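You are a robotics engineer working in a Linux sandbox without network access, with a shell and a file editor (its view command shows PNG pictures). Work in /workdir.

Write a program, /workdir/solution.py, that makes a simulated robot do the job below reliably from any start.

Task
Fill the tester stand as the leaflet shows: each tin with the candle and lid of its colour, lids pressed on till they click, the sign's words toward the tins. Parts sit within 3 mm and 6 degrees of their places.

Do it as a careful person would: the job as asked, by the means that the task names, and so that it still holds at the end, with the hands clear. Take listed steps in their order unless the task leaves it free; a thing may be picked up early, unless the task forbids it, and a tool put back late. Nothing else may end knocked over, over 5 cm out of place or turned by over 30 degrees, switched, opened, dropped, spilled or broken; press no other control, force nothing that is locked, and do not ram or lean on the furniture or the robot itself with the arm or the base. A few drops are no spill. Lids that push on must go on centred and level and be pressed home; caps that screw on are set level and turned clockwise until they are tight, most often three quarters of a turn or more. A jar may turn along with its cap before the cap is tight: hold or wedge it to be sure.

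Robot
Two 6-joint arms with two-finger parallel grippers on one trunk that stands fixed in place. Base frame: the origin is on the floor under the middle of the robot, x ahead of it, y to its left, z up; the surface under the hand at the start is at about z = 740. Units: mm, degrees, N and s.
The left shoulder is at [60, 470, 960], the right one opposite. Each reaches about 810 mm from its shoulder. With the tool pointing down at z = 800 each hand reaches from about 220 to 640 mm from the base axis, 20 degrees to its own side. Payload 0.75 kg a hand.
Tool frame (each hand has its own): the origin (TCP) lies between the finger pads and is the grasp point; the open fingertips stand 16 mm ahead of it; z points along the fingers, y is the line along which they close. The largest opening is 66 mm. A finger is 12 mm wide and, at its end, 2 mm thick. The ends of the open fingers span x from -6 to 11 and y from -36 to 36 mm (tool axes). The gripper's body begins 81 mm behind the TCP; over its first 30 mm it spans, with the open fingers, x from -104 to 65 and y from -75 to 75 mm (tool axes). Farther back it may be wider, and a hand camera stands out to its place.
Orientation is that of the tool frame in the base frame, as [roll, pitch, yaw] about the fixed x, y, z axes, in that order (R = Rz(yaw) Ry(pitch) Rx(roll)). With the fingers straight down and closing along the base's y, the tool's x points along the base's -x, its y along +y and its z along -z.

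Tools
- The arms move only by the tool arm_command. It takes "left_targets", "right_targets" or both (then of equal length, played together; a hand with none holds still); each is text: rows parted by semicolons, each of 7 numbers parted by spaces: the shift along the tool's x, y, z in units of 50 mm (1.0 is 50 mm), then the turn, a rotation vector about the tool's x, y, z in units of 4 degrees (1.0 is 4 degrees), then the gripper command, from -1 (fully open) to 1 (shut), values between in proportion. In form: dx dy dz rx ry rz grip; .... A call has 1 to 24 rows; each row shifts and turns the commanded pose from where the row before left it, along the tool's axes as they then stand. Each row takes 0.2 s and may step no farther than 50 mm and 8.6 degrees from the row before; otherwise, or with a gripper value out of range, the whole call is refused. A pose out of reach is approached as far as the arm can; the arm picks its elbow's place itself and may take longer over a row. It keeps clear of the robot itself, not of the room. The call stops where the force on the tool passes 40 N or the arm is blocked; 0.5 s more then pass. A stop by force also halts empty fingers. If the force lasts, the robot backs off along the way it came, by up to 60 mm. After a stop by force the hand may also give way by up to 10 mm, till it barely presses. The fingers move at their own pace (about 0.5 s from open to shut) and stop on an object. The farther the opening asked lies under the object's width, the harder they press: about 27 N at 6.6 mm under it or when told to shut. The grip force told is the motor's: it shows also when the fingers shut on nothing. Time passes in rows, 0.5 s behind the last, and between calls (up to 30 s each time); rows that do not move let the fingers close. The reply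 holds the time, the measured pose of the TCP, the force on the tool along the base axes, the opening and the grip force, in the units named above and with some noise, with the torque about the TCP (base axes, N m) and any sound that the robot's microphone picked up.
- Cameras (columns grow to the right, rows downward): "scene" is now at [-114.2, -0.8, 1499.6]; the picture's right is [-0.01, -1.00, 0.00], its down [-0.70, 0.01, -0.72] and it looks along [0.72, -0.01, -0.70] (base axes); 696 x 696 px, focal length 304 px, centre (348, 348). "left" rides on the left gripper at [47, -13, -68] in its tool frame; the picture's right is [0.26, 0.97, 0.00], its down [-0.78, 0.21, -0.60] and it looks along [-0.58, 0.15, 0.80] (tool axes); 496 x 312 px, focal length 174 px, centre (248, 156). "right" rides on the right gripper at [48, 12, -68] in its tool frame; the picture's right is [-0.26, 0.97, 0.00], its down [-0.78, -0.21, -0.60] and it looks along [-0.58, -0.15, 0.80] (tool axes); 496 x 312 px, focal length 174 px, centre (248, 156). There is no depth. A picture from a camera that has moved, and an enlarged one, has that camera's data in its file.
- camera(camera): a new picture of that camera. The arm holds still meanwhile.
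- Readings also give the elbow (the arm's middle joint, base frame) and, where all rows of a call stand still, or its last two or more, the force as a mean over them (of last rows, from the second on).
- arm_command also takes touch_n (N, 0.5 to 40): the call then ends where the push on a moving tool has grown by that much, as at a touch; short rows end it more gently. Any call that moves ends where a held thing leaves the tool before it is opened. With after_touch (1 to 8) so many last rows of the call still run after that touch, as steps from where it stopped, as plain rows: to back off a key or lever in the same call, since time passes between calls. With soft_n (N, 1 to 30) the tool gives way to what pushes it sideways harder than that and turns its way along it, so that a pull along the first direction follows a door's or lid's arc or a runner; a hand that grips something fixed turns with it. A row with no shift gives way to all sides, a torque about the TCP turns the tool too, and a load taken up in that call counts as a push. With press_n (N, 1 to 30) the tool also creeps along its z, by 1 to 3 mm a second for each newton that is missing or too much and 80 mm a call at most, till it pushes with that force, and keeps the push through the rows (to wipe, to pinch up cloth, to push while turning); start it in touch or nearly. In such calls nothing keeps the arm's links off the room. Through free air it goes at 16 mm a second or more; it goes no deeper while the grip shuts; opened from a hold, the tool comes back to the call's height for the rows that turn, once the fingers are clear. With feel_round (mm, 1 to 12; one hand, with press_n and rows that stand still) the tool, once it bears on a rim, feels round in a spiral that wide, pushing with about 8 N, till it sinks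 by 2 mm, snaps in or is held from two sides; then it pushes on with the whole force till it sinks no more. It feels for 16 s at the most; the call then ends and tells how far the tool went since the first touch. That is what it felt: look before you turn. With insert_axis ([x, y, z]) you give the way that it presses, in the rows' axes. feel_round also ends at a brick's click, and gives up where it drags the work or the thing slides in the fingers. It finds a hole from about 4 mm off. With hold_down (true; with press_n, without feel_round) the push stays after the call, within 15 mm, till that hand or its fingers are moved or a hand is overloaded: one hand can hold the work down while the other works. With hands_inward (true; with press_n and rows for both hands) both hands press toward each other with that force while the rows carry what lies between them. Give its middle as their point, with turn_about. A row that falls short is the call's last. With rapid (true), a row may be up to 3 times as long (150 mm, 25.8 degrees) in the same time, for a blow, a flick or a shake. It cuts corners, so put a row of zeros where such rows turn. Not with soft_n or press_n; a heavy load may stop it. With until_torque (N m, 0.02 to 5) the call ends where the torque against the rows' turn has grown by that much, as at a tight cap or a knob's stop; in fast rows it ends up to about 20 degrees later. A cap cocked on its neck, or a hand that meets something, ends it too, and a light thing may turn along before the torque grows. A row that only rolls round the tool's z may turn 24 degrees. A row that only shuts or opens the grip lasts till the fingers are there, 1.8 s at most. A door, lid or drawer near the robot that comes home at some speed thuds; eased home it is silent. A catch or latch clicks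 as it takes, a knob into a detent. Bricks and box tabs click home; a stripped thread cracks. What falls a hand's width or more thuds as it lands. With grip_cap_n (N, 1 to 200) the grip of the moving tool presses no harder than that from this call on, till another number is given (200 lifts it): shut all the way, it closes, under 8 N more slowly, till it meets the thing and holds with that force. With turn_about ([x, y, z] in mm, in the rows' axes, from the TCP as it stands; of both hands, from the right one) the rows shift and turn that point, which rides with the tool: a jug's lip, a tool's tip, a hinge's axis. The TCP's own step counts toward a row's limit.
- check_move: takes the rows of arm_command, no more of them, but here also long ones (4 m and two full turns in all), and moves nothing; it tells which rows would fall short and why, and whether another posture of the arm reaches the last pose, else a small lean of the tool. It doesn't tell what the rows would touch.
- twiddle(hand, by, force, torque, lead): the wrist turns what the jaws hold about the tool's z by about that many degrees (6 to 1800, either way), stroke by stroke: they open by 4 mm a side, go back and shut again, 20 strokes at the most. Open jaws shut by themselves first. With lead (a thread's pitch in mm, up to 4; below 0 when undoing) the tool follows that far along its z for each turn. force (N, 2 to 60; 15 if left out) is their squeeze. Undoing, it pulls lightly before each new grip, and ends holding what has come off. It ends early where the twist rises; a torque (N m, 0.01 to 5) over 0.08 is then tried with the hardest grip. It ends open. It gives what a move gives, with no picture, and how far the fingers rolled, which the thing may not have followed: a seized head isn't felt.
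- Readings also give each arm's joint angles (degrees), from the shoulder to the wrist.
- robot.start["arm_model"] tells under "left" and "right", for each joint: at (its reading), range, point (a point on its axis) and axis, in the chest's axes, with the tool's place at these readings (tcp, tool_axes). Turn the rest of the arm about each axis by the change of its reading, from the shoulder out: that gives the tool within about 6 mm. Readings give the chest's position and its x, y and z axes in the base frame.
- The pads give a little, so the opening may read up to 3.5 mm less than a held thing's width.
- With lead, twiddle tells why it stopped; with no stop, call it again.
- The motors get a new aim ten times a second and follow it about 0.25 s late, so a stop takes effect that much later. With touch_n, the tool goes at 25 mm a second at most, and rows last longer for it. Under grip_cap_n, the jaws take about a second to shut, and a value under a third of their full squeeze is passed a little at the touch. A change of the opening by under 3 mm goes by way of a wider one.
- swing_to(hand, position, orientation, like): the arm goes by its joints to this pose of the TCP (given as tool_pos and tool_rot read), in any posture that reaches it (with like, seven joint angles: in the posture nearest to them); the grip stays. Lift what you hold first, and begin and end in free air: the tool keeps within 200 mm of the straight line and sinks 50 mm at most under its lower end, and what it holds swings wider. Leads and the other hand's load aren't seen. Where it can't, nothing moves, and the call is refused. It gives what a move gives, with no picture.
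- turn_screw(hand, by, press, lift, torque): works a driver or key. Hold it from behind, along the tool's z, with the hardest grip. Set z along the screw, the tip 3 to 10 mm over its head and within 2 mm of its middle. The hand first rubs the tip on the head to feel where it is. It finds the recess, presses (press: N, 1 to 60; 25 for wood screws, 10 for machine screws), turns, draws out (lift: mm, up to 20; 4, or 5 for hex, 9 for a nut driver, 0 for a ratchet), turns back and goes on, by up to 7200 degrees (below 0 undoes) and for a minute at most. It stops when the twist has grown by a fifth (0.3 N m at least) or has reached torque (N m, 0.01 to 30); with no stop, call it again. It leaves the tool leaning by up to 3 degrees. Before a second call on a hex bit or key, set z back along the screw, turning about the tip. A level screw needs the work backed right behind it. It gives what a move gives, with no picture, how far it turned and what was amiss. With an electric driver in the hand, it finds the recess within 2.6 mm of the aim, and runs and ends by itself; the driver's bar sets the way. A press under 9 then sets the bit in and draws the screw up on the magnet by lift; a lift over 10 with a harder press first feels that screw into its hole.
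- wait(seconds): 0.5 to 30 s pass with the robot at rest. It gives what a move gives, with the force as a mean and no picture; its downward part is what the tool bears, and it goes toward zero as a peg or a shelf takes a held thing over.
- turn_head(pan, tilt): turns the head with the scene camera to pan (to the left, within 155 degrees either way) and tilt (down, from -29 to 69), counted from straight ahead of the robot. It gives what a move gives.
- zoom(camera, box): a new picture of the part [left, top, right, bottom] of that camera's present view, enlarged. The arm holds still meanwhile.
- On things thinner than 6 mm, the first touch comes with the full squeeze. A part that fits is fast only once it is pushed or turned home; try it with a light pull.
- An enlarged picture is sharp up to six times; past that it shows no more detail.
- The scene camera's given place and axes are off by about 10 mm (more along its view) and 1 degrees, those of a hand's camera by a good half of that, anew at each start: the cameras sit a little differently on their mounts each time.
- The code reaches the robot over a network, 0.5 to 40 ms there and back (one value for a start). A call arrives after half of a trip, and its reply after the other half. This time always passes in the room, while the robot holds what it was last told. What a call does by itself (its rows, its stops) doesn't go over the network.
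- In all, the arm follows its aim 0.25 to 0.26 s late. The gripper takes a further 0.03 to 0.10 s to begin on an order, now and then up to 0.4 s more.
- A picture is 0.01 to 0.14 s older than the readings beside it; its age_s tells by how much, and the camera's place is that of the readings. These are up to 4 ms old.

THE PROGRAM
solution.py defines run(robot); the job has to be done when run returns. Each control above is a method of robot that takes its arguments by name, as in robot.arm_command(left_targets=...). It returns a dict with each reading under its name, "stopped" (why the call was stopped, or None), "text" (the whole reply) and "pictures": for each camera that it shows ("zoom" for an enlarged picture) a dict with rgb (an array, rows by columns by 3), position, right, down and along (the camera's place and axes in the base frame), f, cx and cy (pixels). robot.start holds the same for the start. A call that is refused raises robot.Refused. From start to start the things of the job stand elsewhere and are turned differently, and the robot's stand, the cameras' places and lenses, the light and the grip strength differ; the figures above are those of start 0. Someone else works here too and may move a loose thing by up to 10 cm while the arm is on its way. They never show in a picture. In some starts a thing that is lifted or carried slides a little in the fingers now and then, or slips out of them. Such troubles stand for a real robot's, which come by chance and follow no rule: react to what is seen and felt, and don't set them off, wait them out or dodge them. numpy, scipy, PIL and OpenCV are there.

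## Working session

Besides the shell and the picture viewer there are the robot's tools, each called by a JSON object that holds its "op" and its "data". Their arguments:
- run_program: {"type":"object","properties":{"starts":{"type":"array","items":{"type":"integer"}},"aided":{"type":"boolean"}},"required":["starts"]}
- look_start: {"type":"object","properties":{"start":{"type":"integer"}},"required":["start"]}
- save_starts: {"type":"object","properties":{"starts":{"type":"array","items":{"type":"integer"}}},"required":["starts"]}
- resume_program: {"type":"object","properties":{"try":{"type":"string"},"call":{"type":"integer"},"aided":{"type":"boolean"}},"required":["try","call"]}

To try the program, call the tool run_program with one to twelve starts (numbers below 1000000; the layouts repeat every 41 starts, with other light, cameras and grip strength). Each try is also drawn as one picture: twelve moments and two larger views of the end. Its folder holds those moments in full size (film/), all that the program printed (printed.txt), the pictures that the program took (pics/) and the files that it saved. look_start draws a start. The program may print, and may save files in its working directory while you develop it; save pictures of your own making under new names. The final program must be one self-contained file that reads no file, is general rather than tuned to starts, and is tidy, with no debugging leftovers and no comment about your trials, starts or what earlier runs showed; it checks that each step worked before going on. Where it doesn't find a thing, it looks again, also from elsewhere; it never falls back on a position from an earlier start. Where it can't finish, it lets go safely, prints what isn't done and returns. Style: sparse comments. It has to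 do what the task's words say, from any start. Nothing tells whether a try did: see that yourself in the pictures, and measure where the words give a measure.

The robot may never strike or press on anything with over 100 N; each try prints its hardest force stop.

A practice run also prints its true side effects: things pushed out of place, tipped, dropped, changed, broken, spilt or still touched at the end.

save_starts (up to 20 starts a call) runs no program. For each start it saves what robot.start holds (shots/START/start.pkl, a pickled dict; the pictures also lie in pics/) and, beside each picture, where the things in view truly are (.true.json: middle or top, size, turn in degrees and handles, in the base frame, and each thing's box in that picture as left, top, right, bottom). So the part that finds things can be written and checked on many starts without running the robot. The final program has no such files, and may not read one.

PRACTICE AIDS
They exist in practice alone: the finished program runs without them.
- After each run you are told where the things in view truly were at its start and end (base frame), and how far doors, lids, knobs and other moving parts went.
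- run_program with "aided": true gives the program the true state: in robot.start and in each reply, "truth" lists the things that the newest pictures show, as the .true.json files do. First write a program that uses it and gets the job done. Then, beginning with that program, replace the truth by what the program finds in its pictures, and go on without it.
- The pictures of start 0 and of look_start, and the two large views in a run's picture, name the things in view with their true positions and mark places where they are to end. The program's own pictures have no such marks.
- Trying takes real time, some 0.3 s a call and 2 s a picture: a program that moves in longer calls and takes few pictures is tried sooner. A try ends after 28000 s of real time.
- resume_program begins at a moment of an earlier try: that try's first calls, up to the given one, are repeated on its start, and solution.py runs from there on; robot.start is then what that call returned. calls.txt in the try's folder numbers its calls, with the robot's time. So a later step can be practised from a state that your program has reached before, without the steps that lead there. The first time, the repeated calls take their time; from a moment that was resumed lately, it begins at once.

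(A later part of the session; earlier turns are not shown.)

View /workdir/dev/m.png

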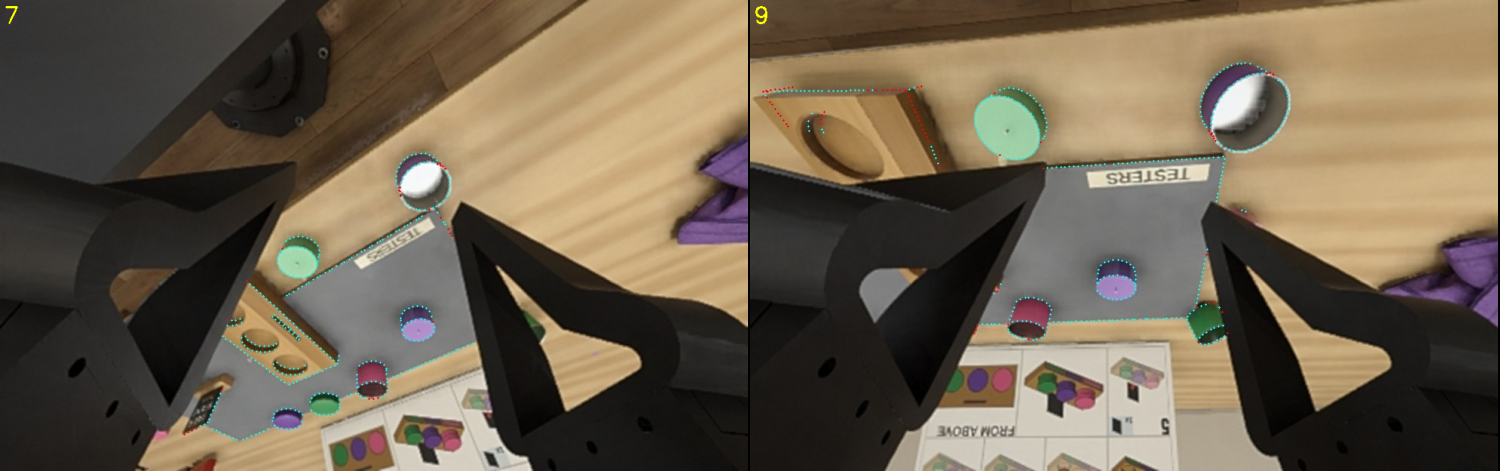

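```bash
cd /workdir; wc -l src/*; cat src/a_base.py src/b_things.py src/c_vision.py
```

```text
  120 src/a_base.py
  273 src/b_things.py
  200 src/c_vision.py
  272 src/d_scene.py
  158 src/e_kit.py
  198 src/f_arm.py
  223 src/g_hand.py
  103 src/h_plan.py
  304 src/i_job.py
   59 src/y_debug.py
 1910 total
"""Fills the candle tester stand: tins, then candles, then lids, then the sign.

Poses are 4x4 matrices in mm. The kit's parts are tracked by fitting their edges to the pictures,
which also tells where each hand truly is.
"""
import contextlib
import itertools

import cv2
import numpy as np
from scipy.spatial.transform import Rotation

TABLE_Z = 740.0
BOARD_Z = 749.0
BOARD_HALF = np.array([310.0, 130.0])
COLOURS = ('pink', 'purple', 'green')  # left to right on the leaflet, slot at the back
SIZES = {'tin': (26.0, 36.0), 'candle': (23.5, 24.0), 'lid': (28.5, 12.0)}  # radius, height
SEAT_IN_TIN = {'candle': 3.0, 'lid': 26.0}
TIN_WALL = 1.2
LID_FILLET = 1.5
STAND_HALF = (106.0, 50.0)
STAND_TOP = 24.0
CHAMFER = 1.5
POCKETS = {c: np.array([68.0 * (i - 1), -14.0]) for i, c in enumerate(COLOURS)}
POCKET_RADIUS = 26.6
POCKET_FLOOR = 12.0
SLOT_Y = 36.0
SLOT_HALF = (28.6, 2.3)
SLOT_FLOOR = 10.0
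SIGN_HALF = (28.0, 2.0)
SIGN_HEIGHT = 70.0
HOLDER_FLOOR, HOLDER_DEPTH = 2.0, 13.0
FULL_GAP = 66.0
PINCH = np.array([4.1, 0.0, 15.0])  # where the toed-in fingertips meet, in the tool frame
EX, EY, EZ = np.eye(3)


class Setback(Exception):
    """A step did not work out and may be tried again."""


def turn(vector):
    return cv2.Rodrigues(np.radians(np.asarray(vector, float)))[0]


def turn_vector(R):
    return Rotation.from_matrix(R[:3, :3]).as_rotvec(degrees=True)


def pose(p=(0, 0, 0), R=None):
    T = np.eye(4)
    T[:3, 3] = p
    if R is not None:
        T[:3, :3] = R[:3, :3]
    return T


def inv(T):
    return pose(-T[:3, :3].T @ T[:3, 3], T[:3, :3].T)


def apply(T, X):
    return np.asarray(X, float) @ T[:3, :3].T + T[:3, 3]


def shifted(T, d):
    return pose(T[:3, 3] + d, T)


def nudged(T, x):
    return pose(T[:3, 3] + x[:3], turn(x[3:]) @ T[:3, :3])


def offset(A, B):
    """The nudge that takes B to A."""
    return np.r_[A[:3, 3] - B[:3, 3], turn_vector(A[:3, :3] @ B[:3, :3].T)]


def norm(v):
    return np.linalg.norm(v, axis=-1)


def unit(v):
    return v / (np.linalg.norm(v, axis=-1, keepdims=True) + 1e-12)


def angle(a, b):
    return np.degrees(np.arccos(np.clip(unit(a) @ unit(b), -1, 1)))


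def align(a, b):
    return turn(unit(np.cross(a, b)) * angle(a, b))


def upright(T):
    return abs(T[2, 2]) > 0.7


def way_up(T):
    return np.sign(T[2, 2]) * T[:3, 2] if upright(T) else EZ


def spread(shift, twist, R=np.eye(3)):
    """Covariance of a nudge, from its deviations along and about the axes R."""
    C = np.zeros((6, 6))
    for k, s in ((0, shift), (3, twist)):
        C[k:k + 3, k:k + 3] = R[:3, :3] @ np.diag(np.ones(3) * np.square(s)) @ R[:3, :3].T
    return C


def lattice(lo, hi, step):
    return np.array(list(itertools.product(*(np.linspace(a, b, int(abs(b - a) / step) + 2) for a, b in zip(lo, hi)))))


def score_of(entry):
    return entry[0]


def best_first(scored):
    return sorted(scored, key=score_of, reverse=True)
PINK, PURPLE, GREEN, WOOD, GREY, BLACK, DARK, ANY = range(8)
LOST, LOOSE, HELD, SEATED = 'lost', 'loose', 'held', 'seated'


def edge_rows(X, tangent, inward, material, outline=True, shade=0, weight=1.0):
    """Edge samples: point, step to the next one, direction to the inside, and the inside's look."""
    E = np.empty((len(X), 13))
    E[:, :3], E[:, 3:6], E[:, 6:9] = X, tangent, inward
    E[:, 9:] = material, outline, shade, weight
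    return E


def segment(a, b, inward, material, step=1.5, **look):
    a, b = np.asarray(a, float), np.asarray(b, float)
    n = max(2, int(norm(b - a) / step))
    return edge_rows(a + (np.arange(n)[:, None] + 0.5) / n * (b - a), (b - a) / n, inward, material, **look)


def rectangle(centre, u, v, material, **look):
    centre = np.asarray(centre, float)
    return [segment(centre + a - b, centre + a + b, -unit(a), material, **look)
            for a, b in ((u, v), (-u, v), (v, u), (-v, u))]


def spokes(n):
    a = np.arange(n) * 2 * np.pi / n
    return np.c_[np.cos(a), np.sin(a), np.zeros(n)]


RING = spokes(120)
RING_STEP = np.cross(EZ, RING) * 2 * np.pi / len(RING)


def box_sides(lo, hi, eye):
    """The sides of a box's faces: their ends, then the normal and slant of that face and of the next one."""
    centre, half = np.add(hi, lo) / 2, np.subtract(hi, lo) / 2
    faces = [(n, unit(eye - centre - n * half) @ n) for n in (EX, EY, EZ, -EX, -EY, -EZ)]
    for (n, slant), (m, next_slant) in itertools.permutations(faces, 2):
        if slant > max(next_slant, 0) and not n @ m:
            middle, along = centre + (n + m) * half, (1 - np.abs(n + m)) * half
            yield middle - along, middle + along, n, slant, m, next_slant


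def box_solid(lo, hi):
    """Convex solids are rows (n, d) of planes, with n.x + d < 0 inside."""
    return np.r_[np.c_[np.eye(3), -np.asarray(hi, float)], np.c_[-np.eye(3), lo]]


def hidden_by(solid, eye, X, margin):
    start = solid[:, :3] @ eye + solid[:, 3] - margin
    rate = (X - eye) @ solid[:, :3].T
    rate[np.abs(rate) < 1e-9] = 1e-9
    t = -start / rate
    return np.where(rate < 0, t, 0).max(1) < np.where(rate > 0, t, 1).min(1).clip(max=1)


class Thing:
    kind = colour = material = state = carrier = None
    tumbled = clicked = False
    height, likeness = 0.0, 1.0

    def __init__(self, T):
        self.T = T

    @property
    def T(self):
        return self.carrier.T @ self.local if self.carrier else self.local

    @T.setter
    def T(self, T):
        self.local = inv(self.carrier.T) @ T if self.carrier else T

    def moves_with(self, body):
        return self is body or bool(self.carrier and self.carrier.moves_with(body))

    @property
    def p(self):
        return self.T[:3, 3]

    @property
    def axis(self):
        return self.T[:3, 2]

    @property
    def middle(self):
        return self.p + self.axis * self.height / 2

    @property
    def name(self):
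        return f'{self.colour} {self.kind}' if self.colour else self.kind

    def centred(self, middle, R):
        return pose(middle, R) @ pose(-self.height / 2 * EZ)

    def distance(self, X):
        return (apply(inv(self.T), X) @ self.solid[:, :3].T + self.solid[:, 3]).max(-1)

    def hides(self, eye, X, margin=0.0):
        return hidden_by(self.solid, apply(inv(self.T), eye), apply(inv(self.T), X), margin)

    def covers(self, eye, X, margin):
        """Like hides, but what lies in an open tin stays in sight."""
        return self.hides(eye, X, margin)

    def painted(self, eye, X):
        """Which of the rays from eye to X meet the thing's own colour."""
        return self.hides(eye, X)


class Board(Thing):
    kind = 'board'
    solid = box_solid([*-BOARD_HALF, TABLE_Z - BOARD_Z], [*BOARD_HALF, 0])

    def edges(self, eye):
        return rectangle([0, 0, 0], BOARD_HALF[0] * EX, BOARD_HALF[1] * EY, GREY, step=4)


class Round(Thing):
    """A tin, candle or lid; the origin is the middle of its underside."""

    def __init__(self, kind, colour, T):
        super().__init__(T)
        self.kind, self.colour = kind, colour
        self.radius, self.height = SIZES[kind]
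        self.material, self.lying_rise = COLOURS.index(colour), self.radius
        self.points = np.vstack([self.radius * spokes(16) + z * EZ for z in (0, self.height)])
        self.solid = np.r_[np.c_[spokes(24), np.full(24, -self.radius)], [[0, 0, 1, -self.height], [0, 0, -1, 0]]]

    def through_mouth(self, eye, X, margin=0.0):
        eye, X = apply(inv(self.T), eye), apply(inv(self.T), X)
        mouth = eye + (X - eye) * (self.height - eye[2]) / np.minimum(X[:, 2:] - eye[2], -1e-6)
        return (norm(mouth[:, :2]) < self.radius - margin) & (self.kind == 'tin' and eye[2] > self.height)

    def covers(self, eye, X, margin):
        return self.hides(eye, X, margin) & ~(self.through_mouth(eye, X, margin + TIN_WALL) & (self.distance(X) < -2))

    def painted(self, eye, X):
        return self.hides(eye, X) & ~self.through_mouth(eye, X)

    def edges(self, eye):
        r, h, paint = self.radius, self.height, self.material
        near = RING @ eye > r
        top, step = r * RING + h * EZ, r * RING_STEP
        if self.kind == 'lid':
            core = top - LID_FILLET * (RING + EZ)
            ray = eye - core
            top = core + LID_FILLET * unit(np.abs(ray[:, 2:]) * RING + np.abs((ray * RING).sum(1))[:, None] * EZ)
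        out = []
        for rim, up, facing in ((top, EZ, eye[2] > h), (r * RING, -EZ, eye[2] < 0)):
            hollow = self.kind == ('tin' if up[2] > 0 else 'lid')
            if not facing:
                out.append(edge_rows(rim, step, -RING - up, paint)[near])
            elif hollow:
                out.append(edge_rows(rim - TIN_WALL * RING, step, -RING - up, ANY, outline=False, shade=-1, weight=0.4)[~near])
                out.append(edge_rows(rim, step, RING - up, paint)[near])
            else:
                out.append(edge_rows(rim, step, -RING - up, paint)[~near])
                if self.kind == 'candle':
                    out.append(edge_rows(rim, step, up - RING, paint, outline=False, shade=1)[near])
        if norm(eye[:2]) > r:
            for sign in (-1, 1):
                n = turn(sign * np.degrees(np.arccos(r / norm(eye[:2]))) * EZ) @ unit(eye * [1, 1, 0])
                out.append(segment(r * n + EZ, r * n + (h - 1.5) * EZ, -n, paint))
        return out


class Stand(Thing):
    kind, height = 'stand', STAND_TOP
    corners = ([-STAND_HALF[0], -STAND_HALF[1], 2.0], [*STAND_HALF, STAND_TOP])
    solid = box_solid(*corners)

    def markings(self):
        """The labels and the slot, which have the colours of parts."""
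        return [Block(self.T @ pose([0, -STAND_HALF[1], 13]), box_solid([-98, 0, -7.5], [98, 1, 7.5]), ANY),
                Block(self.T @ pose([0, SLOT_Y, STAND_TOP]), box_solid([-30, -4, -1], [30, 4, 0]), ANY)]

    def edges(self, eye):
        out = [segment(a, b, -n - m, WOOD, outline=next_slant <= 0)
               for a, b, n, _, m, next_slant in box_sides(*self.corners, eye) if m[2] >= 0]
        lip = STAND_TOP - CHAMFER
        for paint, (x, y) in enumerate(POCKETS.values()):
            ring, step = POCKET_RADIUS * RING + [x, y, 0], POCKET_RADIUS * RING_STEP
            far = (unit(eye - ring) * RING).sum(1) < -0.15
            out.append(edge_rows(ring + lip * EZ, step, -RING - EZ, WOOD, outline=False, shade=-1)[far])
            floor = ring + POCKET_FLOOR * EZ
            mouth = floor + (eye - floor) * (lip - POCKET_FLOOR) / max(eye[2] - POCKET_FLOOR, 1)
            seen = far & (norm(mouth[:, :2] - [x, y]) < POCKET_RADIUS - 2)
            out.append(edge_rows(floor, step, -RING - EZ, WOOD, outline=False, shade=1, weight=0.4)[seen])
            if eye[1] < -STAND_HALF[1] - 0.25 * norm(eye - [x, -STAND_HALF[1], 13]):
                out += rectangle([x, -STAND_HALF[1], 13], 30 * EX, 7.5 * EZ, paint, weight=0.4)
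        centre = np.array([0, SLOT_Y, lip])
        for E in rectangle(centre, SLOT_HALF[0] * EX, SLOT_HALF[1] * EY, ANY, outline=False, shade=-1, weight=0.6):
            low = ((eye - E[:, :3]) * (E[:, 6:9] + EZ)).sum(1) < 0
            E[low, :3] += CHAMFER * (EZ - E[low, 6:9])
            if abs(eye[1] - SLOT_Y) < 2.5 * (eye[2] - STAND_TOP):
                out.append(E)
        return out


class Sign(Thing):
    """The origin is the middle of its lower edge; the words face along -y."""
    kind = 'sign'
    material = BLACK
    (radius, lying_rise), height = SIGN_HALF, SIGN_HEIGHT
    corners = ([-SIGN_HALF[0], -SIGN_HALF[1], 0], [*SIGN_HALF, SIGN_HEIGHT])
    solid, points = box_solid(*corners), lattice(*corners, 20)

    def painted(self, eye, X):
        lo, hi = self.corners
        return Block(self.T, box_solid(lo + HOLDER_DEPTH * upright(self.T) * EZ, hi)).hides(eye, X)

    def edges(self, eye):
        """Seen at a low slant, a face mirrors the room instead of looking black."""
        out = []
        for a, b, n, slant, m, next_slant in box_sides(*self.corners, eye):
            if slant > 0.3 and next_slant <= 0:
                out.append(segment(a, b, -m, BLACK, shade=-1))
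            elif slant > 0.3 and next_slant < 0.25 and m[1]:
                out.append(segment(a, b, -m, BLACK, outline=False, shade=-1, weight=0.6))
            elif next_slant <= 0:
                out.append(segment(a, b, -n - m, ANY, outline=False, shade=-1, weight=0.3))
        return out


class Block(Thing):
    """Something that only hides things and is in the way."""
    kind = 'block'

    def __init__(self, T, solid, material=None):
        super().__init__(T)
        self.solid, self.material = solid, material

    def edges(self, eye):
        return []


def holder_under(sign):
    return Block(sign.T, box_solid([-36, -12, -HOLDER_FLOOR], [36, 12, HOLDER_DEPTH]))


def finger_section(back, gap, side):
    """A finger's corners that far behind its tip: inner and outer on the -x side, then on the +x side."""
    inner, outer = gap / 2 + 0.1 * back, gap / 2 + 1.95 + 0.437 * back
    lo = -0.74 - 0.361 * back
    xy = [(lo, inner), (lo, outer), (9.1 + 0.26 * back, inner), (8.98 + 0.202 * back, outer)]
    return np.array([(x, side * y, 16 - back) for x, y in xy])


def finger_blocks(T, gap):
    out = []
    for side in (-1, 1):
        wedge = np.array([[0, 0, 1, -16], [0, 0, -1, -45], [-1, 0, 0.361, -6.52], [1, 0, 0.25, -13.1],
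                          [0, -side, -0.1, gap / 2 + 1.6], [0, side, 0.437, -gap / 2 - 8.94]])
        ys = sorted((side * (gap / 2 + 4), side * (gap / 2 + 38)))
        out += [Block(T, wedge), Block(T, box_solid([-24, ys[0], -90], [31, ys[1], -37]))]
    return out


class Fingers(Thing):
    kind = 'fingers'

    def __init__(self, gap):
        super().__init__(pose())
        self.gap = gap

    def edges(self, eye):
        out = []
        for side in (-1, 1):
            tip, a, b, c = (finger_section(back, self.gap, side) for back in (0, 2, 36, 55))
            out += [segment(a[0], c[0], EX + side * EY, BLACK, shade=-1),
                    segment(tip[0] + EX, tip[2] - EX, side * EY - EZ, BLACK, step=1, shade=-1, weight=2),
                    segment(a[3], b[3], -EX - side * EY, BLACK, shade=-1)]
        return out
PURE_HUES = ((322, 369), (245, 322), (80, 175))
WARM_HUES = ((318, 376), (245, 374), (56, 175))  # light from the wood tints the parts' sides


def sample(image, u):
    u = np.asarray(u, np.float32)
    flat = u.reshape(-1, u.shape[-2], 2)
    parts = [cv2.remap(image, flat[k:k + 30000], None, cv2.INTER_LINEAR, borderMode=cv2.BORDER_REPLICATE)
             for k in range(0, len(flat), 30000)]
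    return np.concatenate(parts).reshape(u.shape[:-1] + image.shape[2:])


class View:
    def __init__(self, picture):
        self.rgb = np.asarray(picture['rgb'], np.uint8)
        U, _, V = np.linalg.svd(np.array([picture['right'], picture['down'], picture['along']], float).T)
        self.T = pose(picture['position'], U @ V)
        self.f = picture['f']
        self.centre = np.array([picture['cx'], picture['cy']]) - 0.5
        self.size = np.array(self.rgb.shape[1::-1])
        self.image = cv2.GaussianBlur(self.rgb.astype(np.float32), (0, 0), 0.7)
        red, green, blue = cv2.split(self.image)
        red = np.maximum(red, 1.4 * green * (red > 250) * (blue > green + 6))  # restores overexposed pink
        hue, sat, value = cv2.split(cv2.cvtColor(np.dstack([red, green, blue]), cv2.COLOR_RGB2HSV))
        tinted = (sat > 0.11) & (sat * value > 11)
        self.pure = [tinted & ((hue - lo) % 360 < hi - lo) for lo, hi in PURE_HUES]
        self.pure[PINK] &= sat < 0.67
        dark = (value < 0.45 * np.median(value)) & ~self.pure[PURPLE] & ~self.pure[GREEN]
        masks = [tinted & ((hue - lo) % 360 < hi - lo) for lo, hi in WARM_HUES]
        masks += [(sat > 0.24) & (hue > 12) & (hue < 55) & (value > 30), (sat < 0.2) & (value > 50) & (value < 215),
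                  (value < 95) & (sat * value < 28), dark, value >= 0]
        self.masks = [m.astype(np.float32) for m in masks]
        self.value, self.sat = value, sat

    def project(self, X):
        Y = apply(inv(self.T), X)
        return self.f * Y[..., :2] / np.maximum(Y[..., 2:], 1.0) + self.centre

    def rays(self, u):
        u = np.asarray(u, float)
        return unit(np.concatenate([(u - self.centre) / self.f, np.ones(u.shape[:-1] + (1,))], -1)) @ self.T[:3, :3].T

    def on_plane(self, u, z):
        ray = self.rays(u)
        return self.T[:3, 3] + ray * (z - self.T[2, 3]) / ray[..., 2:]

    def contains(self, u, border=3):
        return ((u > border) & (u < self.size - 1 - border)).all(-1)


class Edges:
    """The edge samples of some things that a view should show, about three pixels apart."""

    def __init__(self, view, things, blockers):
        eye = view.T[:3, 3]
        parts = [np.vstack([np.empty((0, 13))] + t.edges(apply(inv(t.T), eye))) for t in things]
        for t, E in zip(things, parts):
            E[:, :9] = (E[:, :9].reshape(-1, 3) @ t.T[:3, :3].T).reshape(-1, 9)
            E[:, :3] += t.p
        E = np.vstack(parts)
        owner = np.repeat(np.arange(len(things)), [len(p) for p in parts])
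        u = view.project(E[:, :3])
        step = view.project(E[:, :3] + 0.5 * E[:, 3:6]) - view.project(E[:, :3] - 0.5 * E[:, 3:6])
        depth = (E[:, :3] - eye) @ view.T[:3, 2]
        keep = np.diff(np.floor(np.cumsum(np.minimum(norm(step) / 3, 1))), prepend=0) > 0
        index = np.flatnonzero(keep & view.contains(u) & (depth > 15))
        for b in blockers:
            margin = -0.5 if b.kind == 'board' else 2.0 * norm(b.p - eye) / view.f
            margin = min(margin, 0.8) if b.kind == 'stand' or b.carrier else margin
            hidden = b.covers(eye, E[index, :3], margin)
            if b in things:
                hidden &= owner[index] != things.index(b)
            index = index[~hidden]
        E, depth = E[index], depth[index, None]
        self.view, self.X, self.u, self.owner = view, E[:, :3], u[index], owner[index]
        self.material, self.outline, self.shade, self.weight = E[:, 9].astype(int), E[:, 10] > 0, E[:, 11], E[:, 12]
        self.tangent = unit(step[index])
        n = self.tangent[:, ::-1] * [-1, 1]
        inward = view.project(self.X + 0.3 * E[:, 6:9]) - self.u
        self.normal = n * np.where((inward * n).sum(1) > 0, -1, 1)[:, None]
        along = -(self.normal * (self.u - view.centre)).sum(1, keepdims=True)
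        self.gradient = np.c_[view.f * self.normal, along] / depth @ view.T[:3, :3].T

    def masks_at(self, masks, u):
        out = np.zeros(u.shape[:-1], np.float32)
        for m in np.unique(self.material):
            out[self.material == m] = sample(masks[m], u[self.material == m])
        return out

    def candidates(self, reach):
        """Where along each outward normal the picture has edges, and how well these suit."""
        s = np.arange(-reach - 1, reach + 1.01, 0.5)
        u = self.u[:, None] + s[:, None] * self.normal[:, None]
        profile = sum(sample(self.view.image, u + k * self.tangent[:, None]) for k in (-1.2, 0, 1.2)) / 3
        change = profile[:, 2:] - profile[:, :-2]
        g = norm(change)
        a, b, c = g[:, :-2], g[:, 1:-1], g[:, 2:]
        where = s[2:-2] + (0.25 * (a - c) / np.minimum(a - 2 * b + c, -1e-6)).clip(-0.5, 0.5)
        u, n = u[:, 2:-2], self.normal[:, None]
        inside = np.maximum(*(self.masks_at(self.view.masks, u - k * n) for k in (1.2, 2.2)))
        outside = self.masks_at(self.view.masks, u + 3 * n) * self.outline[:, None]
        quality = ((b >= a) & (b > c) & (b > 3.5)) * b / (b + 12) * (0.08 + 0.92 * inside) * (1 - 0.5 * outside)
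        return where, quality * (self.shade[:, None] * change[:, 1:-1].sum(2) <= 0)


class Fit:
    """How well the edges of each thing were found, and how sure the poses are."""

    def __init__(self):
        self.share, self.count, self.sought, self.cov = {}, {}, {}, {}

    def found(self, thing, share=0.5, count=15):
        group = [t for t in self.count if t.moves_with(thing)]
        return sum(self.count[t] for t in group) >= count and sum((self.share[t] - share) * self.sought[t] for t in group) >= 0

    def merit(self, thing):
        sought = self.sought.get(thing, 0)
        return self.share.get(thing, 0) * sought / (sought + 4)

    def total(self):
        return sum(self.count.values())

    def overall(self):
        return self.total() / max(sum(self.sought.values()), 1)


def refine(view, things, blockers, free, reaches=(6, 3, 2), priors=None):
    """Moves the view and things in `free` (a dict of covariances) till the edges match the picture."""
    bodies = list(free)
    priors = {b: (priors or {}).get(b, b.T) for b in bodies}
    information = np.zeros((6 * len(bodies),) * 2)
    for k, b in enumerate(bodies):
        information[6 * k:6 * k + 6, 6 * k:6 * k + 6] = np.linalg.inv(free[b])
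    fit = Fit()
    for reach in reaches:
        E = Edges(view, things, blockers)
        if len(E.X) < 6:
            return Fit()
        where, quality = E.candidates(reach)
        J = np.hstack([np.c_[E.gradient, np.radians(np.cross(E.X - b.T[:3, 3], E.gradient))]
                       * (-1 if b is view else np.array([t.moves_with(b) for t in things])[E.owner, None])
                       for b in bodies])
        pull = information @ np.concatenate([offset(priors[b], b.T) for b in bodies])
        x, rows = np.zeros(J.shape[1]), np.arange(len(J))
        for scale in np.geomspace(0.6 * reach, max(0.2 * reach, 0.6), 5):
            match = quality / (1 + ((where - (J @ x)[:, None]) / scale) ** 2)
            best = match.argmax(1)
            d = where[rows, best]
            w = E.weight * match[rows, best] / (1 + ((d - J @ x) / (2 * scale)) ** 2) / scale ** 2
            H = J.T @ (J * w[:, None]) + information
            x = np.linalg.solve(H, J.T @ (w * d) + pull)
        for k, b in enumerate(bodies):
            b.T = nudged(b.T, x[6 * k:6 * k + 6])
    good = (np.abs(d - J @ x) < 1.0) & (quality[rows, best] > 0.15)
    cov = np.linalg.inv(H)
    fit.cov = {b: cov[6 * k:6 * k + 6, 6 * k:6 * k + 6] for k, b in enumerate(bodies)}
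    for k, t in enumerate(things):
        mine = E.owner == k
        fit.count[t], fit.sought[t] = int(good[mine].sum()), int(mine.sum())
        fit.share[t] = (E.weight * good)[mine].sum() / max(E.weight[mine].sum(), 1)
    fit.E, fit.good, fit.res = E, good, d - J @ x  #DBG
    return fit


def rough_poses(view, things, blockers, body, cov, tries=1500, keep=3):
    """Poses of the view or of a thing, drawn from cov, at which the outlines enclose the right colours."""
    E = Edges(view, things, blockers)
    if E.outline.sum() < 6:
        return []
    weight = E.outline / np.sqrt(np.bincount(E.owner, E.outline)[E.owner] + 20)
    index = np.flatnonzero(E.outline)
    index = index[::1 + len(index) // 300]
    X, normal, weight, E.material = E.X[index], E.normal[index, None], weight[index], E.material[index]
    origin, sign = body.T[:3, 3], -1 if body is view else 1
    random = np.random.default_rng(0)
    root = np.linalg.cholesky(cov)

    def score(x, blur):
        masks = {m: cv2.GaussianBlur(view.masks[m], (0, 0), blur) for m in np.unique(E.material)}
        R = Rotation.from_rotvec(sign * x[:, 3:], degrees=True).as_matrix()
        u = view.project(np.einsum('kij,nj->nki', R, X - origin) + origin + sign * x[:, :3])
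        contrast = E.masks_at(masks, u - 1.3 * blur * normal) - E.masks_at(masks, u + 1.3 * blur * normal)
        return weight @ contrast

    x = random.normal(size=(tries, 6)) @ root.T * random.uniform(0.3, 1.5, (tries, 1))
    for blur, scale, count in ((4, 0.3, 20), (2.5, 0.12, 10), (1.5, 0.05, keep)):
        best = x[np.argsort(-score(x, blur))[:count]]
        x = np.r_[best, np.repeat(best, 30, 0) + scale * random.normal(size=(30 * count, 6)) @ root.T]
    return [nudged(body.T, b) for b in best]


def search(view, things, blockers, free, reaches=(5, 3, 2)):
    """Like refine, for one body that may be far from where it is thought to be."""
    body, = free
    priors, results = {body: body.T}, []
    for body.T in [body.T] + rough_poses(view, things, blockers, body, free[body]):
        fit = refine(view, things, blockers, free, reaches, priors)
        results.append((sum(fit.count[t] * fit.share[t] for t in fit.count), fit, body.T))
    _, fit, body.T = best_first(results)[0]
    return fit
```

```bash
cd /workdir; cat src/f_arm.py src/g_hand.py
```

```text
UPPER_ARM = np.array([59.55, 0.0, 300.0])
FOREARM, WRIST = 300.0, 199.74
CHAIN = ((EZ, 0 * EX), (EY, UPPER_ARM), (EY, FOREARM * EX), (EX, 0 * EX), (EY, 0 * EX), (EX, WRIST * EX))
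FLANGE = np.array([[0.0, 0, 1], [0, 1, 0], [-1, 0, 0]])
JOINT_RANGE = np.array([[-120, -40, -59, -150, 14, -165], [120, 67, 70, 150, 122, 165]])
USUAL_LAGS = np.array([[-0.12, -2.4, -0.8, -0.2, -0.25, -0.2], [0.12, -0.25, 0.05, 0.2, 0.2, 0.2]])
CUBE = lattice([-1] * 3, [1] * 3, 0.17)
ROW_SHIFT, ROW_TURN, MOST_ROWS = 50.0, 4.0, 24


def leaning(heading, lean):
    """The tool pointing down, its tip leaning out toward the heading."""
    return turn(heading * EZ) @ turn(-lean * EY) @ np.diag([-1.0, 1, -1])


def forward(joints):
    """The tool's pose from the shoulder, and its nudge per degree of each joint."""
    p, R, pivots, axes = np.zeros(3), np.eye(3), [], []
    for a, (axis, link) in zip(joints, CHAIN):
        pivots.append(p)
        axes.append(R @ axis)
        R = R @ turn(a * axis)
        p = p + R @ link
    return pose(p, R @ FLANGE), np.c_[np.radians(np.cross(axes, p - pivots)), axes].T


def inverse(T):
    x, y, z = T[:3, 3] - WRIST * T[:3, 2]
    upper, span, rise = norm(UPPER_ARM), norm([x, y, z]), np.arctan2(z, np.hypot(x, y))
    near, far = (np.arccos(min(1.0, (a * a + span * span - b * b) / (2 * a * span)))
                 for a, b in ((upper, FOREARM), (FOREARM, upper)))
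    waist, shoulder, droop = np.degrees([np.arctan2(y, x), np.arccos(UPPER_ARM[0] / upper) - rise - near, far - rise])
    W = turn(-droop * EY) @ turn(-waist * EZ) @ T[:3, :3] @ FLANGE.T
    wrist = np.arctan2(W[1, 0], -W[2, 0]), np.arccos(np.clip(W[0, 0], -1, 1)), np.arctan2(W[0, 1], W[0, 2])
    return np.array([waist, shoulder, droop - shoulder, *np.degrees(wrist)])


def between(A, B, shift, twist):
    """Poses on the straight way from A to B, in steps no longer than shift and twist."""
    x = offset(B, A)
    n = max(1, int(np.ceil(max(norm(x[:3]) / shift, norm(x[3:]) / twist))))
    return [nudged(A, x * (k + 1) / n) for k in range(n)]


class Arm:
    """Moves a tool to true poses, allowing for errors in the readings and for sticky joints."""

    def __init__(self, robot, side):
        self.robot, self.side = robot, side
        self.shoulder = np.add(robot.start['chest position'], robot.start['arm_model'][side]['point'][1])
        self.errors = np.zeros(15)  # of the joints, the shoulder's place and the tool's seat
        self.doubt = np.diag(np.square([1.5, 1, 1.3, 2.5, 2.5, 4, 12, 12, 3, 1, 1, 1, 0.4, 0.4, 0.4]))
        self.lags, self.band = USUAL_LAGS.copy(), USUAL_LAGS.copy()
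        self.opening, self.sounds, self.joints = FULL_GAP, '', None
        self.read(robot.start)
        self.command = self.joints

    def read(self, reply):
        mirror = 1 if self.side == 'right' else -1
        joints = np.delete(reply[f'{self.side}_joint angles'], 2) * [mirror, 1, 1, mirror, 1, mirror] - 90 * np.eye(6)[2]
        T, J = forward(joints)
        joints += np.linalg.pinv(J[:3]) @ (reply[f'{self.side}_tool_pos'] - self.shoulder - T[:3, 3])
        if self.joints is not None:
            self.doubt[9:, 9:] += spread(0.3, 0.08) * min(norm(joints - self.joints) / 30, 1)
        self.joints, self.reply = joints, reply
        self.sounds += reply.get('heard') or ''
        self.gap = reply[f'{self.side}_finger_gap']
        self.force = np.array(reply.get(f'{self.side}_mean force', reply[f'{self.side}_ft_force']))

    def seat(self):
        return nudged(pose(), self.errors[9:])

    def pose_at(self, joints):
        return shifted(forward(joints + self.errors[:6])[0], self.shoulder + self.errors[6:9]) @ self.seat()

    def joints_for(self, T):
        return inverse(shifted(T @ inv(self.seat()), -self.shoulder - self.errors[6:9])) - self.errors[:6]

    @property
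    def tool(self):
        return self.pose_at(self.joints)

    def sensitivity(self):
        T, J = forward(self.joints + self.errors[:6])
        return np.c_[J, np.eye(6, 3), np.kron(np.eye(2), T[:3, :3])]

    def learn(self, T, cov):
        """Takes in that the tool was seen at T."""
        H = self.sensitivity()
        gain = self.doubt @ H.T @ np.linalg.inv(H @ self.doubt @ H.T + cov)
        before = self.errors
        for _ in range(2):
            self.errors = before + gain @ (offset(T, self.tool) + H @ (self.errors - before))
        self.doubt = self.doubt - gain @ H @ self.doubt
        self.errors[9:] = offset(self.seat() @ inv(self.tool) @ T, pose())

    def strain(self, T):
        """How awkward a pose is; infinite if it is out of reach."""
        joints = self.joints_for(T)
        room = np.minimum(joints - JOINT_RANGE[0], JOINT_RANGE[1] - joints)
        if room.min() < 0:
            return np.inf
        tight = np.maximum(1 - room / [10, 5, 25, 30, 20, 30], 0)
        return tight ** 2 @ [1, 1, 7, 1, 2, 1] + 20 * tight[2] ** 8 + (joints[3] / 90) ** 2 + (joints[5] / 150) ** 2

    def heading(self, p):
        x, y, _ = p - self.shoulder
        return np.degrees(np.arctan2(y, x))

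    def send(self, rows, **options):
        grip = 1 - 2 * self.opening / FULL_GAP
        text = '; '.join(' '.join(f'{v:.5f}' for v in (*x[:3] / ROW_SHIFT, *x[3:] / ROW_TURN, grip)) for x in rows)
        self.read(self.robot.arm_command(**{f'{self.side}_targets': text}, **options))
        trace_call(self, rows)  #DBG

    def drive(self, commands):
        """Plays joint commands. If the robot stops short, it holds the pose that it has reached."""
        poses = [forward(self.command)[0]]
        for joints in commands:
            poses += between(poses[-1], forward(joints)[0], 48, 8.4)
        at, rows = poses[0], []
        was = self.command, self.joints  #DBG
        for T in poses[1:]:
            rows.append(offset(inv(at) @ T, pose()).round(1))
            at = at @ nudged(pose(), rows[-1])
        for k in range(0, len(rows), MOST_ROWS):
            self.send(rows[k:k + MOST_ROWS])
            if reason := self.reply['stopped']:
                self.stay()
                raise Setback(f'the {self.side} arm stopped: {reason}')
        self.command = inverse(at)
        keep('drive', self.side, *was, list(commands), self.command, self.joints, self.force, self.lags.copy(), sys._getframe(1).f_code.co_name, sys._getframe(2).f_code.co_name, bool(getattr(self, 'held', None)))  #DBG

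    def follow(self, path):
        """Goes through true poses. Each joint is commanded ahead by the lag it last showed that way."""
        at, commands, way = self.joints, [self.command], np.full(6, -1)
        for T in path:
            goal = self.joints_for(T)
            moves = np.abs(goal - at) > [0.02, 0.03, 0.03, 0.12, 0.08, 0.3]
            way, at = np.where(moves, goal > at, way), np.where(moves, goal, at)
            commands.append(np.where(moves, goal + self.lags[way, range(6)], commands[-1]))
        self.drive(commands[1:])
        lag = self.command - self.joints
        if (np.abs(lag - lag.clip(*USUAL_LAGS)) > [1, 1.8, 2, 1.8, 2, 2]).any():
            note('RESYNC', lag)  #DBG
            self.stay()
            return
        surprise = (way >= 0) * (lag - self.lags[way, range(6)])
        self.band = np.sort([*(self.lags + 0.5 * surprise), lag], 0)[::2]
        self.lags[way, range(6)] += 0.3 * surprise
        trace_follow(self, path[-1], way)  #DBG

    def line(self, T, step=20.0):
        self.follow(between(self.tool, T, step, 6))

    def creep(self, point, goal, free=True):
        """Brings a point of the tool to a goal nearby. A command that only shifts is followed most finely,
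        and a joint stays put while its lag is within its band."""
        J, before = self.sensitivity()[:, :6], self.joints
        wrist = -np.linalg.solve(J[3:, 3:], J[3:, :3])
        effect = J[:3].T + np.cross(np.radians(J[3:].T), self.tool[:3, :3] @ point)
        wanted, best = goal - apply(self.tool, point), np.zeros(3)
        for size in (2.4, 0.5, 0.1):
            steps = best + size * CUBE
            lag = self.command - self.joints + np.c_[steps, steps @ wrist.T]
            turns = lag - lag.clip(*self.band)
            cost = (turns @ effect - wanted) ** 2 @ [1, 1, 0.4] + 0.2 * (turns[:, 2] != 0) + 0.1 * norm(steps) ** 2
            best = steps[cost.argmin()]
        A = forward(self.command)[0]
        B = shifted(A, apply(forward(self.command + [*best, 0, 0, 0])[0], -WRIST * EZ) - apply(A, -WRIST * EZ))
        self.drive([inverse(T) for T in between(A, B, 5, 6)])
        if free:
            lag, turned = self.command - self.joints, self.joints - before
            self.band += 0.5 * (lag - self.band) * [turned < -0.08, turned > 0.08]
            self.band = np.sort([*self.band, lag], 0)[::2]
        trace_follow(self, self.tool, [-1] * 6)  #DBG

    def feel_in(self, way):
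        """Lets the robot feel round for an opening and push on into it."""
        axis = way @ forward(self.command)[0][:3, :3]
        self.send([np.zeros(6)] * 2, press_n=4, feel_round=3, insert_axis=axis.tolist())
        self.stay()

    def grip(self, opening):
        self.opening = min(opening, FULL_GAP)
        self.send([np.zeros(6)] * 3)

    def swing(self, T):
        """Goes to a pose as read, which also makes the command known."""
        self.command = inverse(shifted(T, -self.shoulder))
        orientation = Rotation.from_matrix(T[:3, :3]).as_euler('xyz', degrees=True)
        self.read(self.robot.swing_to(hand=self.side, position=T[:3, 3].tolist(), orientation=orientation.tolist()))
        trace_follow(self, self.tool, [-1] * 6)  #DBG

    def stay(self):
        """After the robot has moved or stopped by itself, commands the pose that it has reached."""
        with contextlib.suppress(self.robot.Refused):
            self.swing(shifted(forward(self.joints)[0], self.shoulder))
HAND_BODY = np.vstack([lattice(lo, hi, 30) for lo, hi in (([-24, -72, -111], [35, 72, -45]),
                                                          ([35, -40, -111], [65, 40, -68]),
                                                          ([-104, -25, -124], [-58, 25, -85]))])
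TRUNK_EDGE = (183.0, 850.0)  # the robot keeps its hands out of the room behind this x and under this z


def hand_points(gap):
    """Points on the hand, and the room that each should keep."""
    fingers = np.vstack([finger_section(back, gap, side) for back in (0, 6, 12, 20, 30, 45) for side in (-1, 1)])
    return np.r_[fingers, HAND_BODY], np.r_[np.zeros(len(fingers)), np.full(len(HAND_BODY), 5.0)]


def width_across(part, grasp):
    """The part's width between the fingers."""
    return 2 * np.abs(grasp[:2, 1]) @ SIGN_HALF if part.kind == 'sign' else 2 * part.radius


def clearance(X, margin, obstacles):
    return (np.min([X[..., 2] - TABLE_Z] + [t.distance(X) for t in obstacles], 0) - margin).min()


class Hand(Arm):
    """An arm with its gripper and camera."""

    def __init__(self, robot, side):
        super().__init__(robot, side)
        self.kit = self.held = self.held_width = self.in_hand = None
        self.calibrated = False
        view = View(robot.start['pictures'][side])
        self.mount = inv(self.tool) @ view.T
        self.home = pose([300, np.sign(self.shoulder[1]) * 600, 1000], leaning(0, 0))

    def picture(self):
        return View(self.robot.camera(camera=self.side)['pictures'][self.side])

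    def screens(self):
        """Blocks that cover the hand and the forearm."""
        tool = self.tool
        wrist, elbow = apply(tool, -WRIST * EZ), np.array(self.reply[f'{self.side}_elbow'])
        return [Block(tool, box_solid([-108, -80, -230], [70, 80, -40])),
                Block(tool, box_solid([-30, -62, -45], [35, 62, 18 + (self.held.height if self.held else 0)])),
                Block(pose(elbow, align(EZ, wrist - elbow)), box_solid([-50, -50, -60], [50, 50, 340]))]

    def calibrate(self):
        """Finds how the camera sits from the fingers, and the arm's errors from looks at the board."""
        heading = self.heading(self.kit.board.p)
        out = turn(heading * EZ) @ EX
        nominal, mounts, shots = self.mount, [], []
        for reach, z, twist, lean in ((330, 940, 0, -5), (400, 900, 35, 5), (430, 900, -35, 15)):
            self.line(pose([*(self.shoulder + reach * out)[:2], z], leaning(heading + twist, lean)), 40)
            view = self.picture()
            view.T, fingers = nominal, Fingers(self.gap)
            fit = search(view, [fingers], [], {view: spread([4, 4, 7], 0.5, nominal)})
            note('mount', offset(view.T, nominal), fit.share)  #DBG
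            mounts.append((fit.share.get(fingers, 0), view.T))
            self.mount = best_first(mounts)[0][1]
            self.locate(view)
        self.calibrated = True

    def blockers(self, tool):
        load = [Block(tool @ self.in_hand, self.held.solid)] if self.held else []
        return self.kit.obstacles() + finger_blocks(tool, self.gap) + load

    def locate(self, view, target=None):
        """Finds the tool's true pose from the picture, and the target's."""
        kit = self.kit
        view.T = self.tool @ self.mount
        things = kit.landmarks()
        before = {t: t.T for t in things[1:] if not t.carrier}
        H = self.sensitivity()
        cov = H @ self.doubt @ H.T + spread(0.7, 0.2)
        if np.trace(cov[3:, 3:]) > 1:
            search(view, things, self.blockers(self.tool), {view: cov})
        free = {view: cov, **{t: kit.play(t, 3.0 if t is target else 1.0) for t in before}}
        fit = refine(view, things, self.blockers(view.T @ inv(self.mount)), free, (6, 4, 2, 2))
        seen, good = view.T @ inv(self.mount), fit.total() > 40 and fit.overall() > 0.35
        note('  look', self.side[0], offset(seen, self.tool).round(1), fit.total(), round(fit.overall(), 2), *([target.name, offset(target.T, before[target]).round(1), fit.count.get(target), round(fit.share.get(target, 0), 2)] if target else []))  #DBG
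        trace_picture(view, [fit, getattr(view, 'held_fit', None)], self.side[0])  #DBG
        for thing, T in before.items():
            if not (thing is target and good and fit.found(thing)):
                thing.T = T
        if good:
            self.learn(seen, 4 * fit.cov[view] + spread(0.2, 0.06))
        view.T = self.tool @ self.mount
        return fit if good else Fit()

    def see_held(self, view):
        """Finds how the held part sits in the fingers; a poor fit is no reason to think that it has slid."""
        part, world, fingers = self.held, self.held.T, finger_blocks(pose(), self.gap)
        view.T, part.T = self.mount, self.in_hand
        results = [(refine(view, [part], fingers, {part: spread(0.001, 0.001)}, (2,)).merit(part), self.in_hand)]
        for scale, method in ((0.2, refine), (1, refine), (3, search)):
            if method is refine or best_first(results)[0][0] < 0.7:
                part.T, free = self.in_hand, {part: spread([3 * scale, 0.5, 3 * scale], [scale, 5 * scale, 0.7])}
                merit = method(view, [part], fingers, free, (8, 5, 3, 2)).merit(part)
                results.append((merit - 0.05 * scale + (0.06 if merit > 0.75 else -0.1), part.T))
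        merit, T = best_first(results)[0]
        note('  held', offset(T, self.in_hand).round(1), [round(r[0], 2) for r in results])  #DBG
        part.T = T; view.held_fit = refine(view, [part], fingers, {part: spread(0.001, 0.001)}, (2,))  #DBG
        keep('held', view.rgb, view.T, view.f, view.centre, part.kind, part.colour, self.in_hand, T, self.tool, self.gap, self.kit.stand.T)  #DBG
        part.T = world
        if merit < 0.25:
            raise Setback(f'the {part.name} is not in sight between the fingers')
        self.in_hand = T

    def look(self, target=None):
        view = self.picture()
        if self.held:
            self.check_grip()
            self.see_held(view)
        return view, self.locate(view, target)

    def inspect(self, view, part, guesses):
        """Sets the part to the best fit from some poses with their covariances; the first ones are preferred."""
        before, blockers, results = part.T, self.blockers(self.tool), []
        for part.T, cov in guesses:
            merit = refine(view, [part], blockers, {part: cov}, (8, 5, 3, 2)).merit(part)
            results.append((min(merit, 0.85) - 0.08 * bool(results), part.T))
        if best_first(results)[0][0] < 0.6:
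            part.T = before
            fit = search(view, [part], blockers, {part: spread(10, 10)}, (8, 5, 3, 2))
            results.append((fit.merit(part) - 0.25, part.T))
        merit, part.T = best_first(results)[0]
        if part.kind == 'sign':
            merit += 0.3 * likeness(view, part, paint_mask(view, part), finger_blocks(self.tool, self.gap)) - 0.05
        T = part.T  #DBG
        note('  inspect', part.name, offset(T, before).round(1), [round(r[0], 2) for r in results], 'z', T[2, 3].round(1), 'tilt', angle(T[:3, 2], EZ).round(1))  #DBG
        keep('inspect', view.rgb, view.T, view.f, view.centre, part.kind, part.colour, part.state, T, self.tool, self.gap, self.kit.stand.T)  #DBG
        if merit <= 0.45:
            part.T = before
        return merit > 0.45

    def grips(self):
        return self.gap > max(0.6 * self.held_width - 3, 1.0)

    def check_grip(self):
        if not self.grips():
            raise Setback(f'the {self.held.name} is not in the fingers')

    def meets_trunk(self, T):
        as_read = shifted(forward(self.joints_for(T))[0], self.shoulder)
        return (apply(as_read, hand_points(FULL_GAP)[0])[:, ::2] < TRUNK_EDGE).all(1).any()

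    def outline(self):
        X, margin = hand_points(self.gap)
        if not self.held:
            return X, margin
        load = apply(self.in_hand, self.held.points)
        return np.r_[X, load], np.r_[margin, np.zeros(len(load))]

    def glide(self, A, B):
        """A straight way for the tool along which the joints turn evenly."""
        a, b = self.joints_for(A), self.joints_for(B)
        n = int(max(norm(A[:3, 3] - B[:3, 3]) / 30, np.abs(b - a).max() / 5)) + 2
        shares = 0.5 - 0.5 * np.cos(np.linspace(0, np.pi, n + 1))
        return [pose(A[:3, 3] + s * (B - A)[:3, 3], self.pose_at(a + s * (b - a))) for s in shares]

    def travel(self, T):
        """Goes up, across and down to T, as low as the things on the way allow."""
        start, (X, margin) = self.tool, self.outline()
        routes = []
        for z in np.arange(min(start[2, 3], T[2, 3]), 1040, 12):
            A, B = (shifted(P, max(z - P[2, 3], least) * EZ) for P, least in ((start, 0), (T, 15)))
            across = self.glide(A, B)
            swept = np.array([apply(P, X) for P in across])
            room = min(clearance(swept, margin, self.kit.obstacles()), swept[..., 2].min() - BOARD_Z - 33)
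            routes.append((min(room, 18) - 0.02 * z, between(start, A, 15, 6)[:-1] + across + between(B, T, 12, 6)))
            if room > 18:
                break
        self.follow(best_first(routes)[0][1])

    def facing(self, p, distance):
        """An easy pose in free air with the fingers pointing at p from that far, and its strain."""
        (X, margin), obstacles, poses = hand_points(FULL_GAP), self.kit.obstacles(), []
        for lean in range(0, 60, 5):
            T = pose(p, leaning(self.heading(p), lean)) @ pose(-PINCH - distance * EZ)
            free = clearance(apply(T, X), margin, obstacles) > 12 and not self.meets_trunk(T)
            poses.append((self.strain(T) + ((lean - 10) / 22) ** 2 if free else np.inf, T))
        return min(poses, key=score_of)

    def leave_plane(self, T):
        """Steps aside if the camera would see the xz plane of T edge on."""
        y = apply(inv(T) @ self.tool, self.mount[:3, 3])[1]
        poses = [shifted(self.tool, (side - y) * T[:3, 1] + 10 * EZ) for side in (-60, 60)]
        goal = min(poses, key=self.strain)
        if abs(y) < 45 and self.strain(goal) < np.inf:
            self.opening = FULL_GAP
            self.line(goal, 12)

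    def miss(self, aim, point):
        """How far a point of the tool lies beside aim's z axis, and how high on it."""
        x, y, height = apply(inv(aim) @ self.tool, point)
        self.rt = (apply(self.tool, point) - apply(aim, height * EZ)) @ turn(self.joints[0] * EZ)  #DBG
        return np.hypot(x, y), height

    def line_up(self, aim, point, height, tolerance, step=4.0):
        """Comes down aim's z axis to that height, and tells whether the point is on the axis."""
        idle = self.force
        for _ in range(9):
            aside, now = self.miss(aim, point)
            note('     line_up r %.1f t %.1f h %.1f' % (*self.rt[:2], now - height))  #DBG
            if now < height + 1.2 and aside < tolerance:
                return True
            if (self.force - idle) @ aim[:3, 2] > 11:
                note('BLOCKED', self.force, idle)  #DBG
                break
            self.creep(point, apply(aim, max(min(height, now), now - step) * EZ))
        return False

    def lower(self, aim, point, floor, push):
        """Goes down aim's z axis to the floor, a click or about that many newtons. Returns the height."""
        asked = height = self.miss(aim, point)[1]
        idle = self.force
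        while height > floor + 0.7 and 'snap' not in self.sounds:
            asked = min(asked, height) - np.clip(height - floor, 1.5, 3.5)
            self.creep(point, apply(aim, asked * EZ), free=False)
            height = self.miss(aim, point)[1]
            note('     lower r %.1f t %.1f h %.1f asked %.1f F %.1f' % (*self.rt[:2], height, asked, (self.force - idle) @ aim[:3, 2]))  #DBG
            if height - asked + (self.force - idle) @ aim[:3, 2] > 2 * push:
                break
        if height > asked + 2:
            self.creep(point, apply(self.tool, point), free=False)
        return height
```

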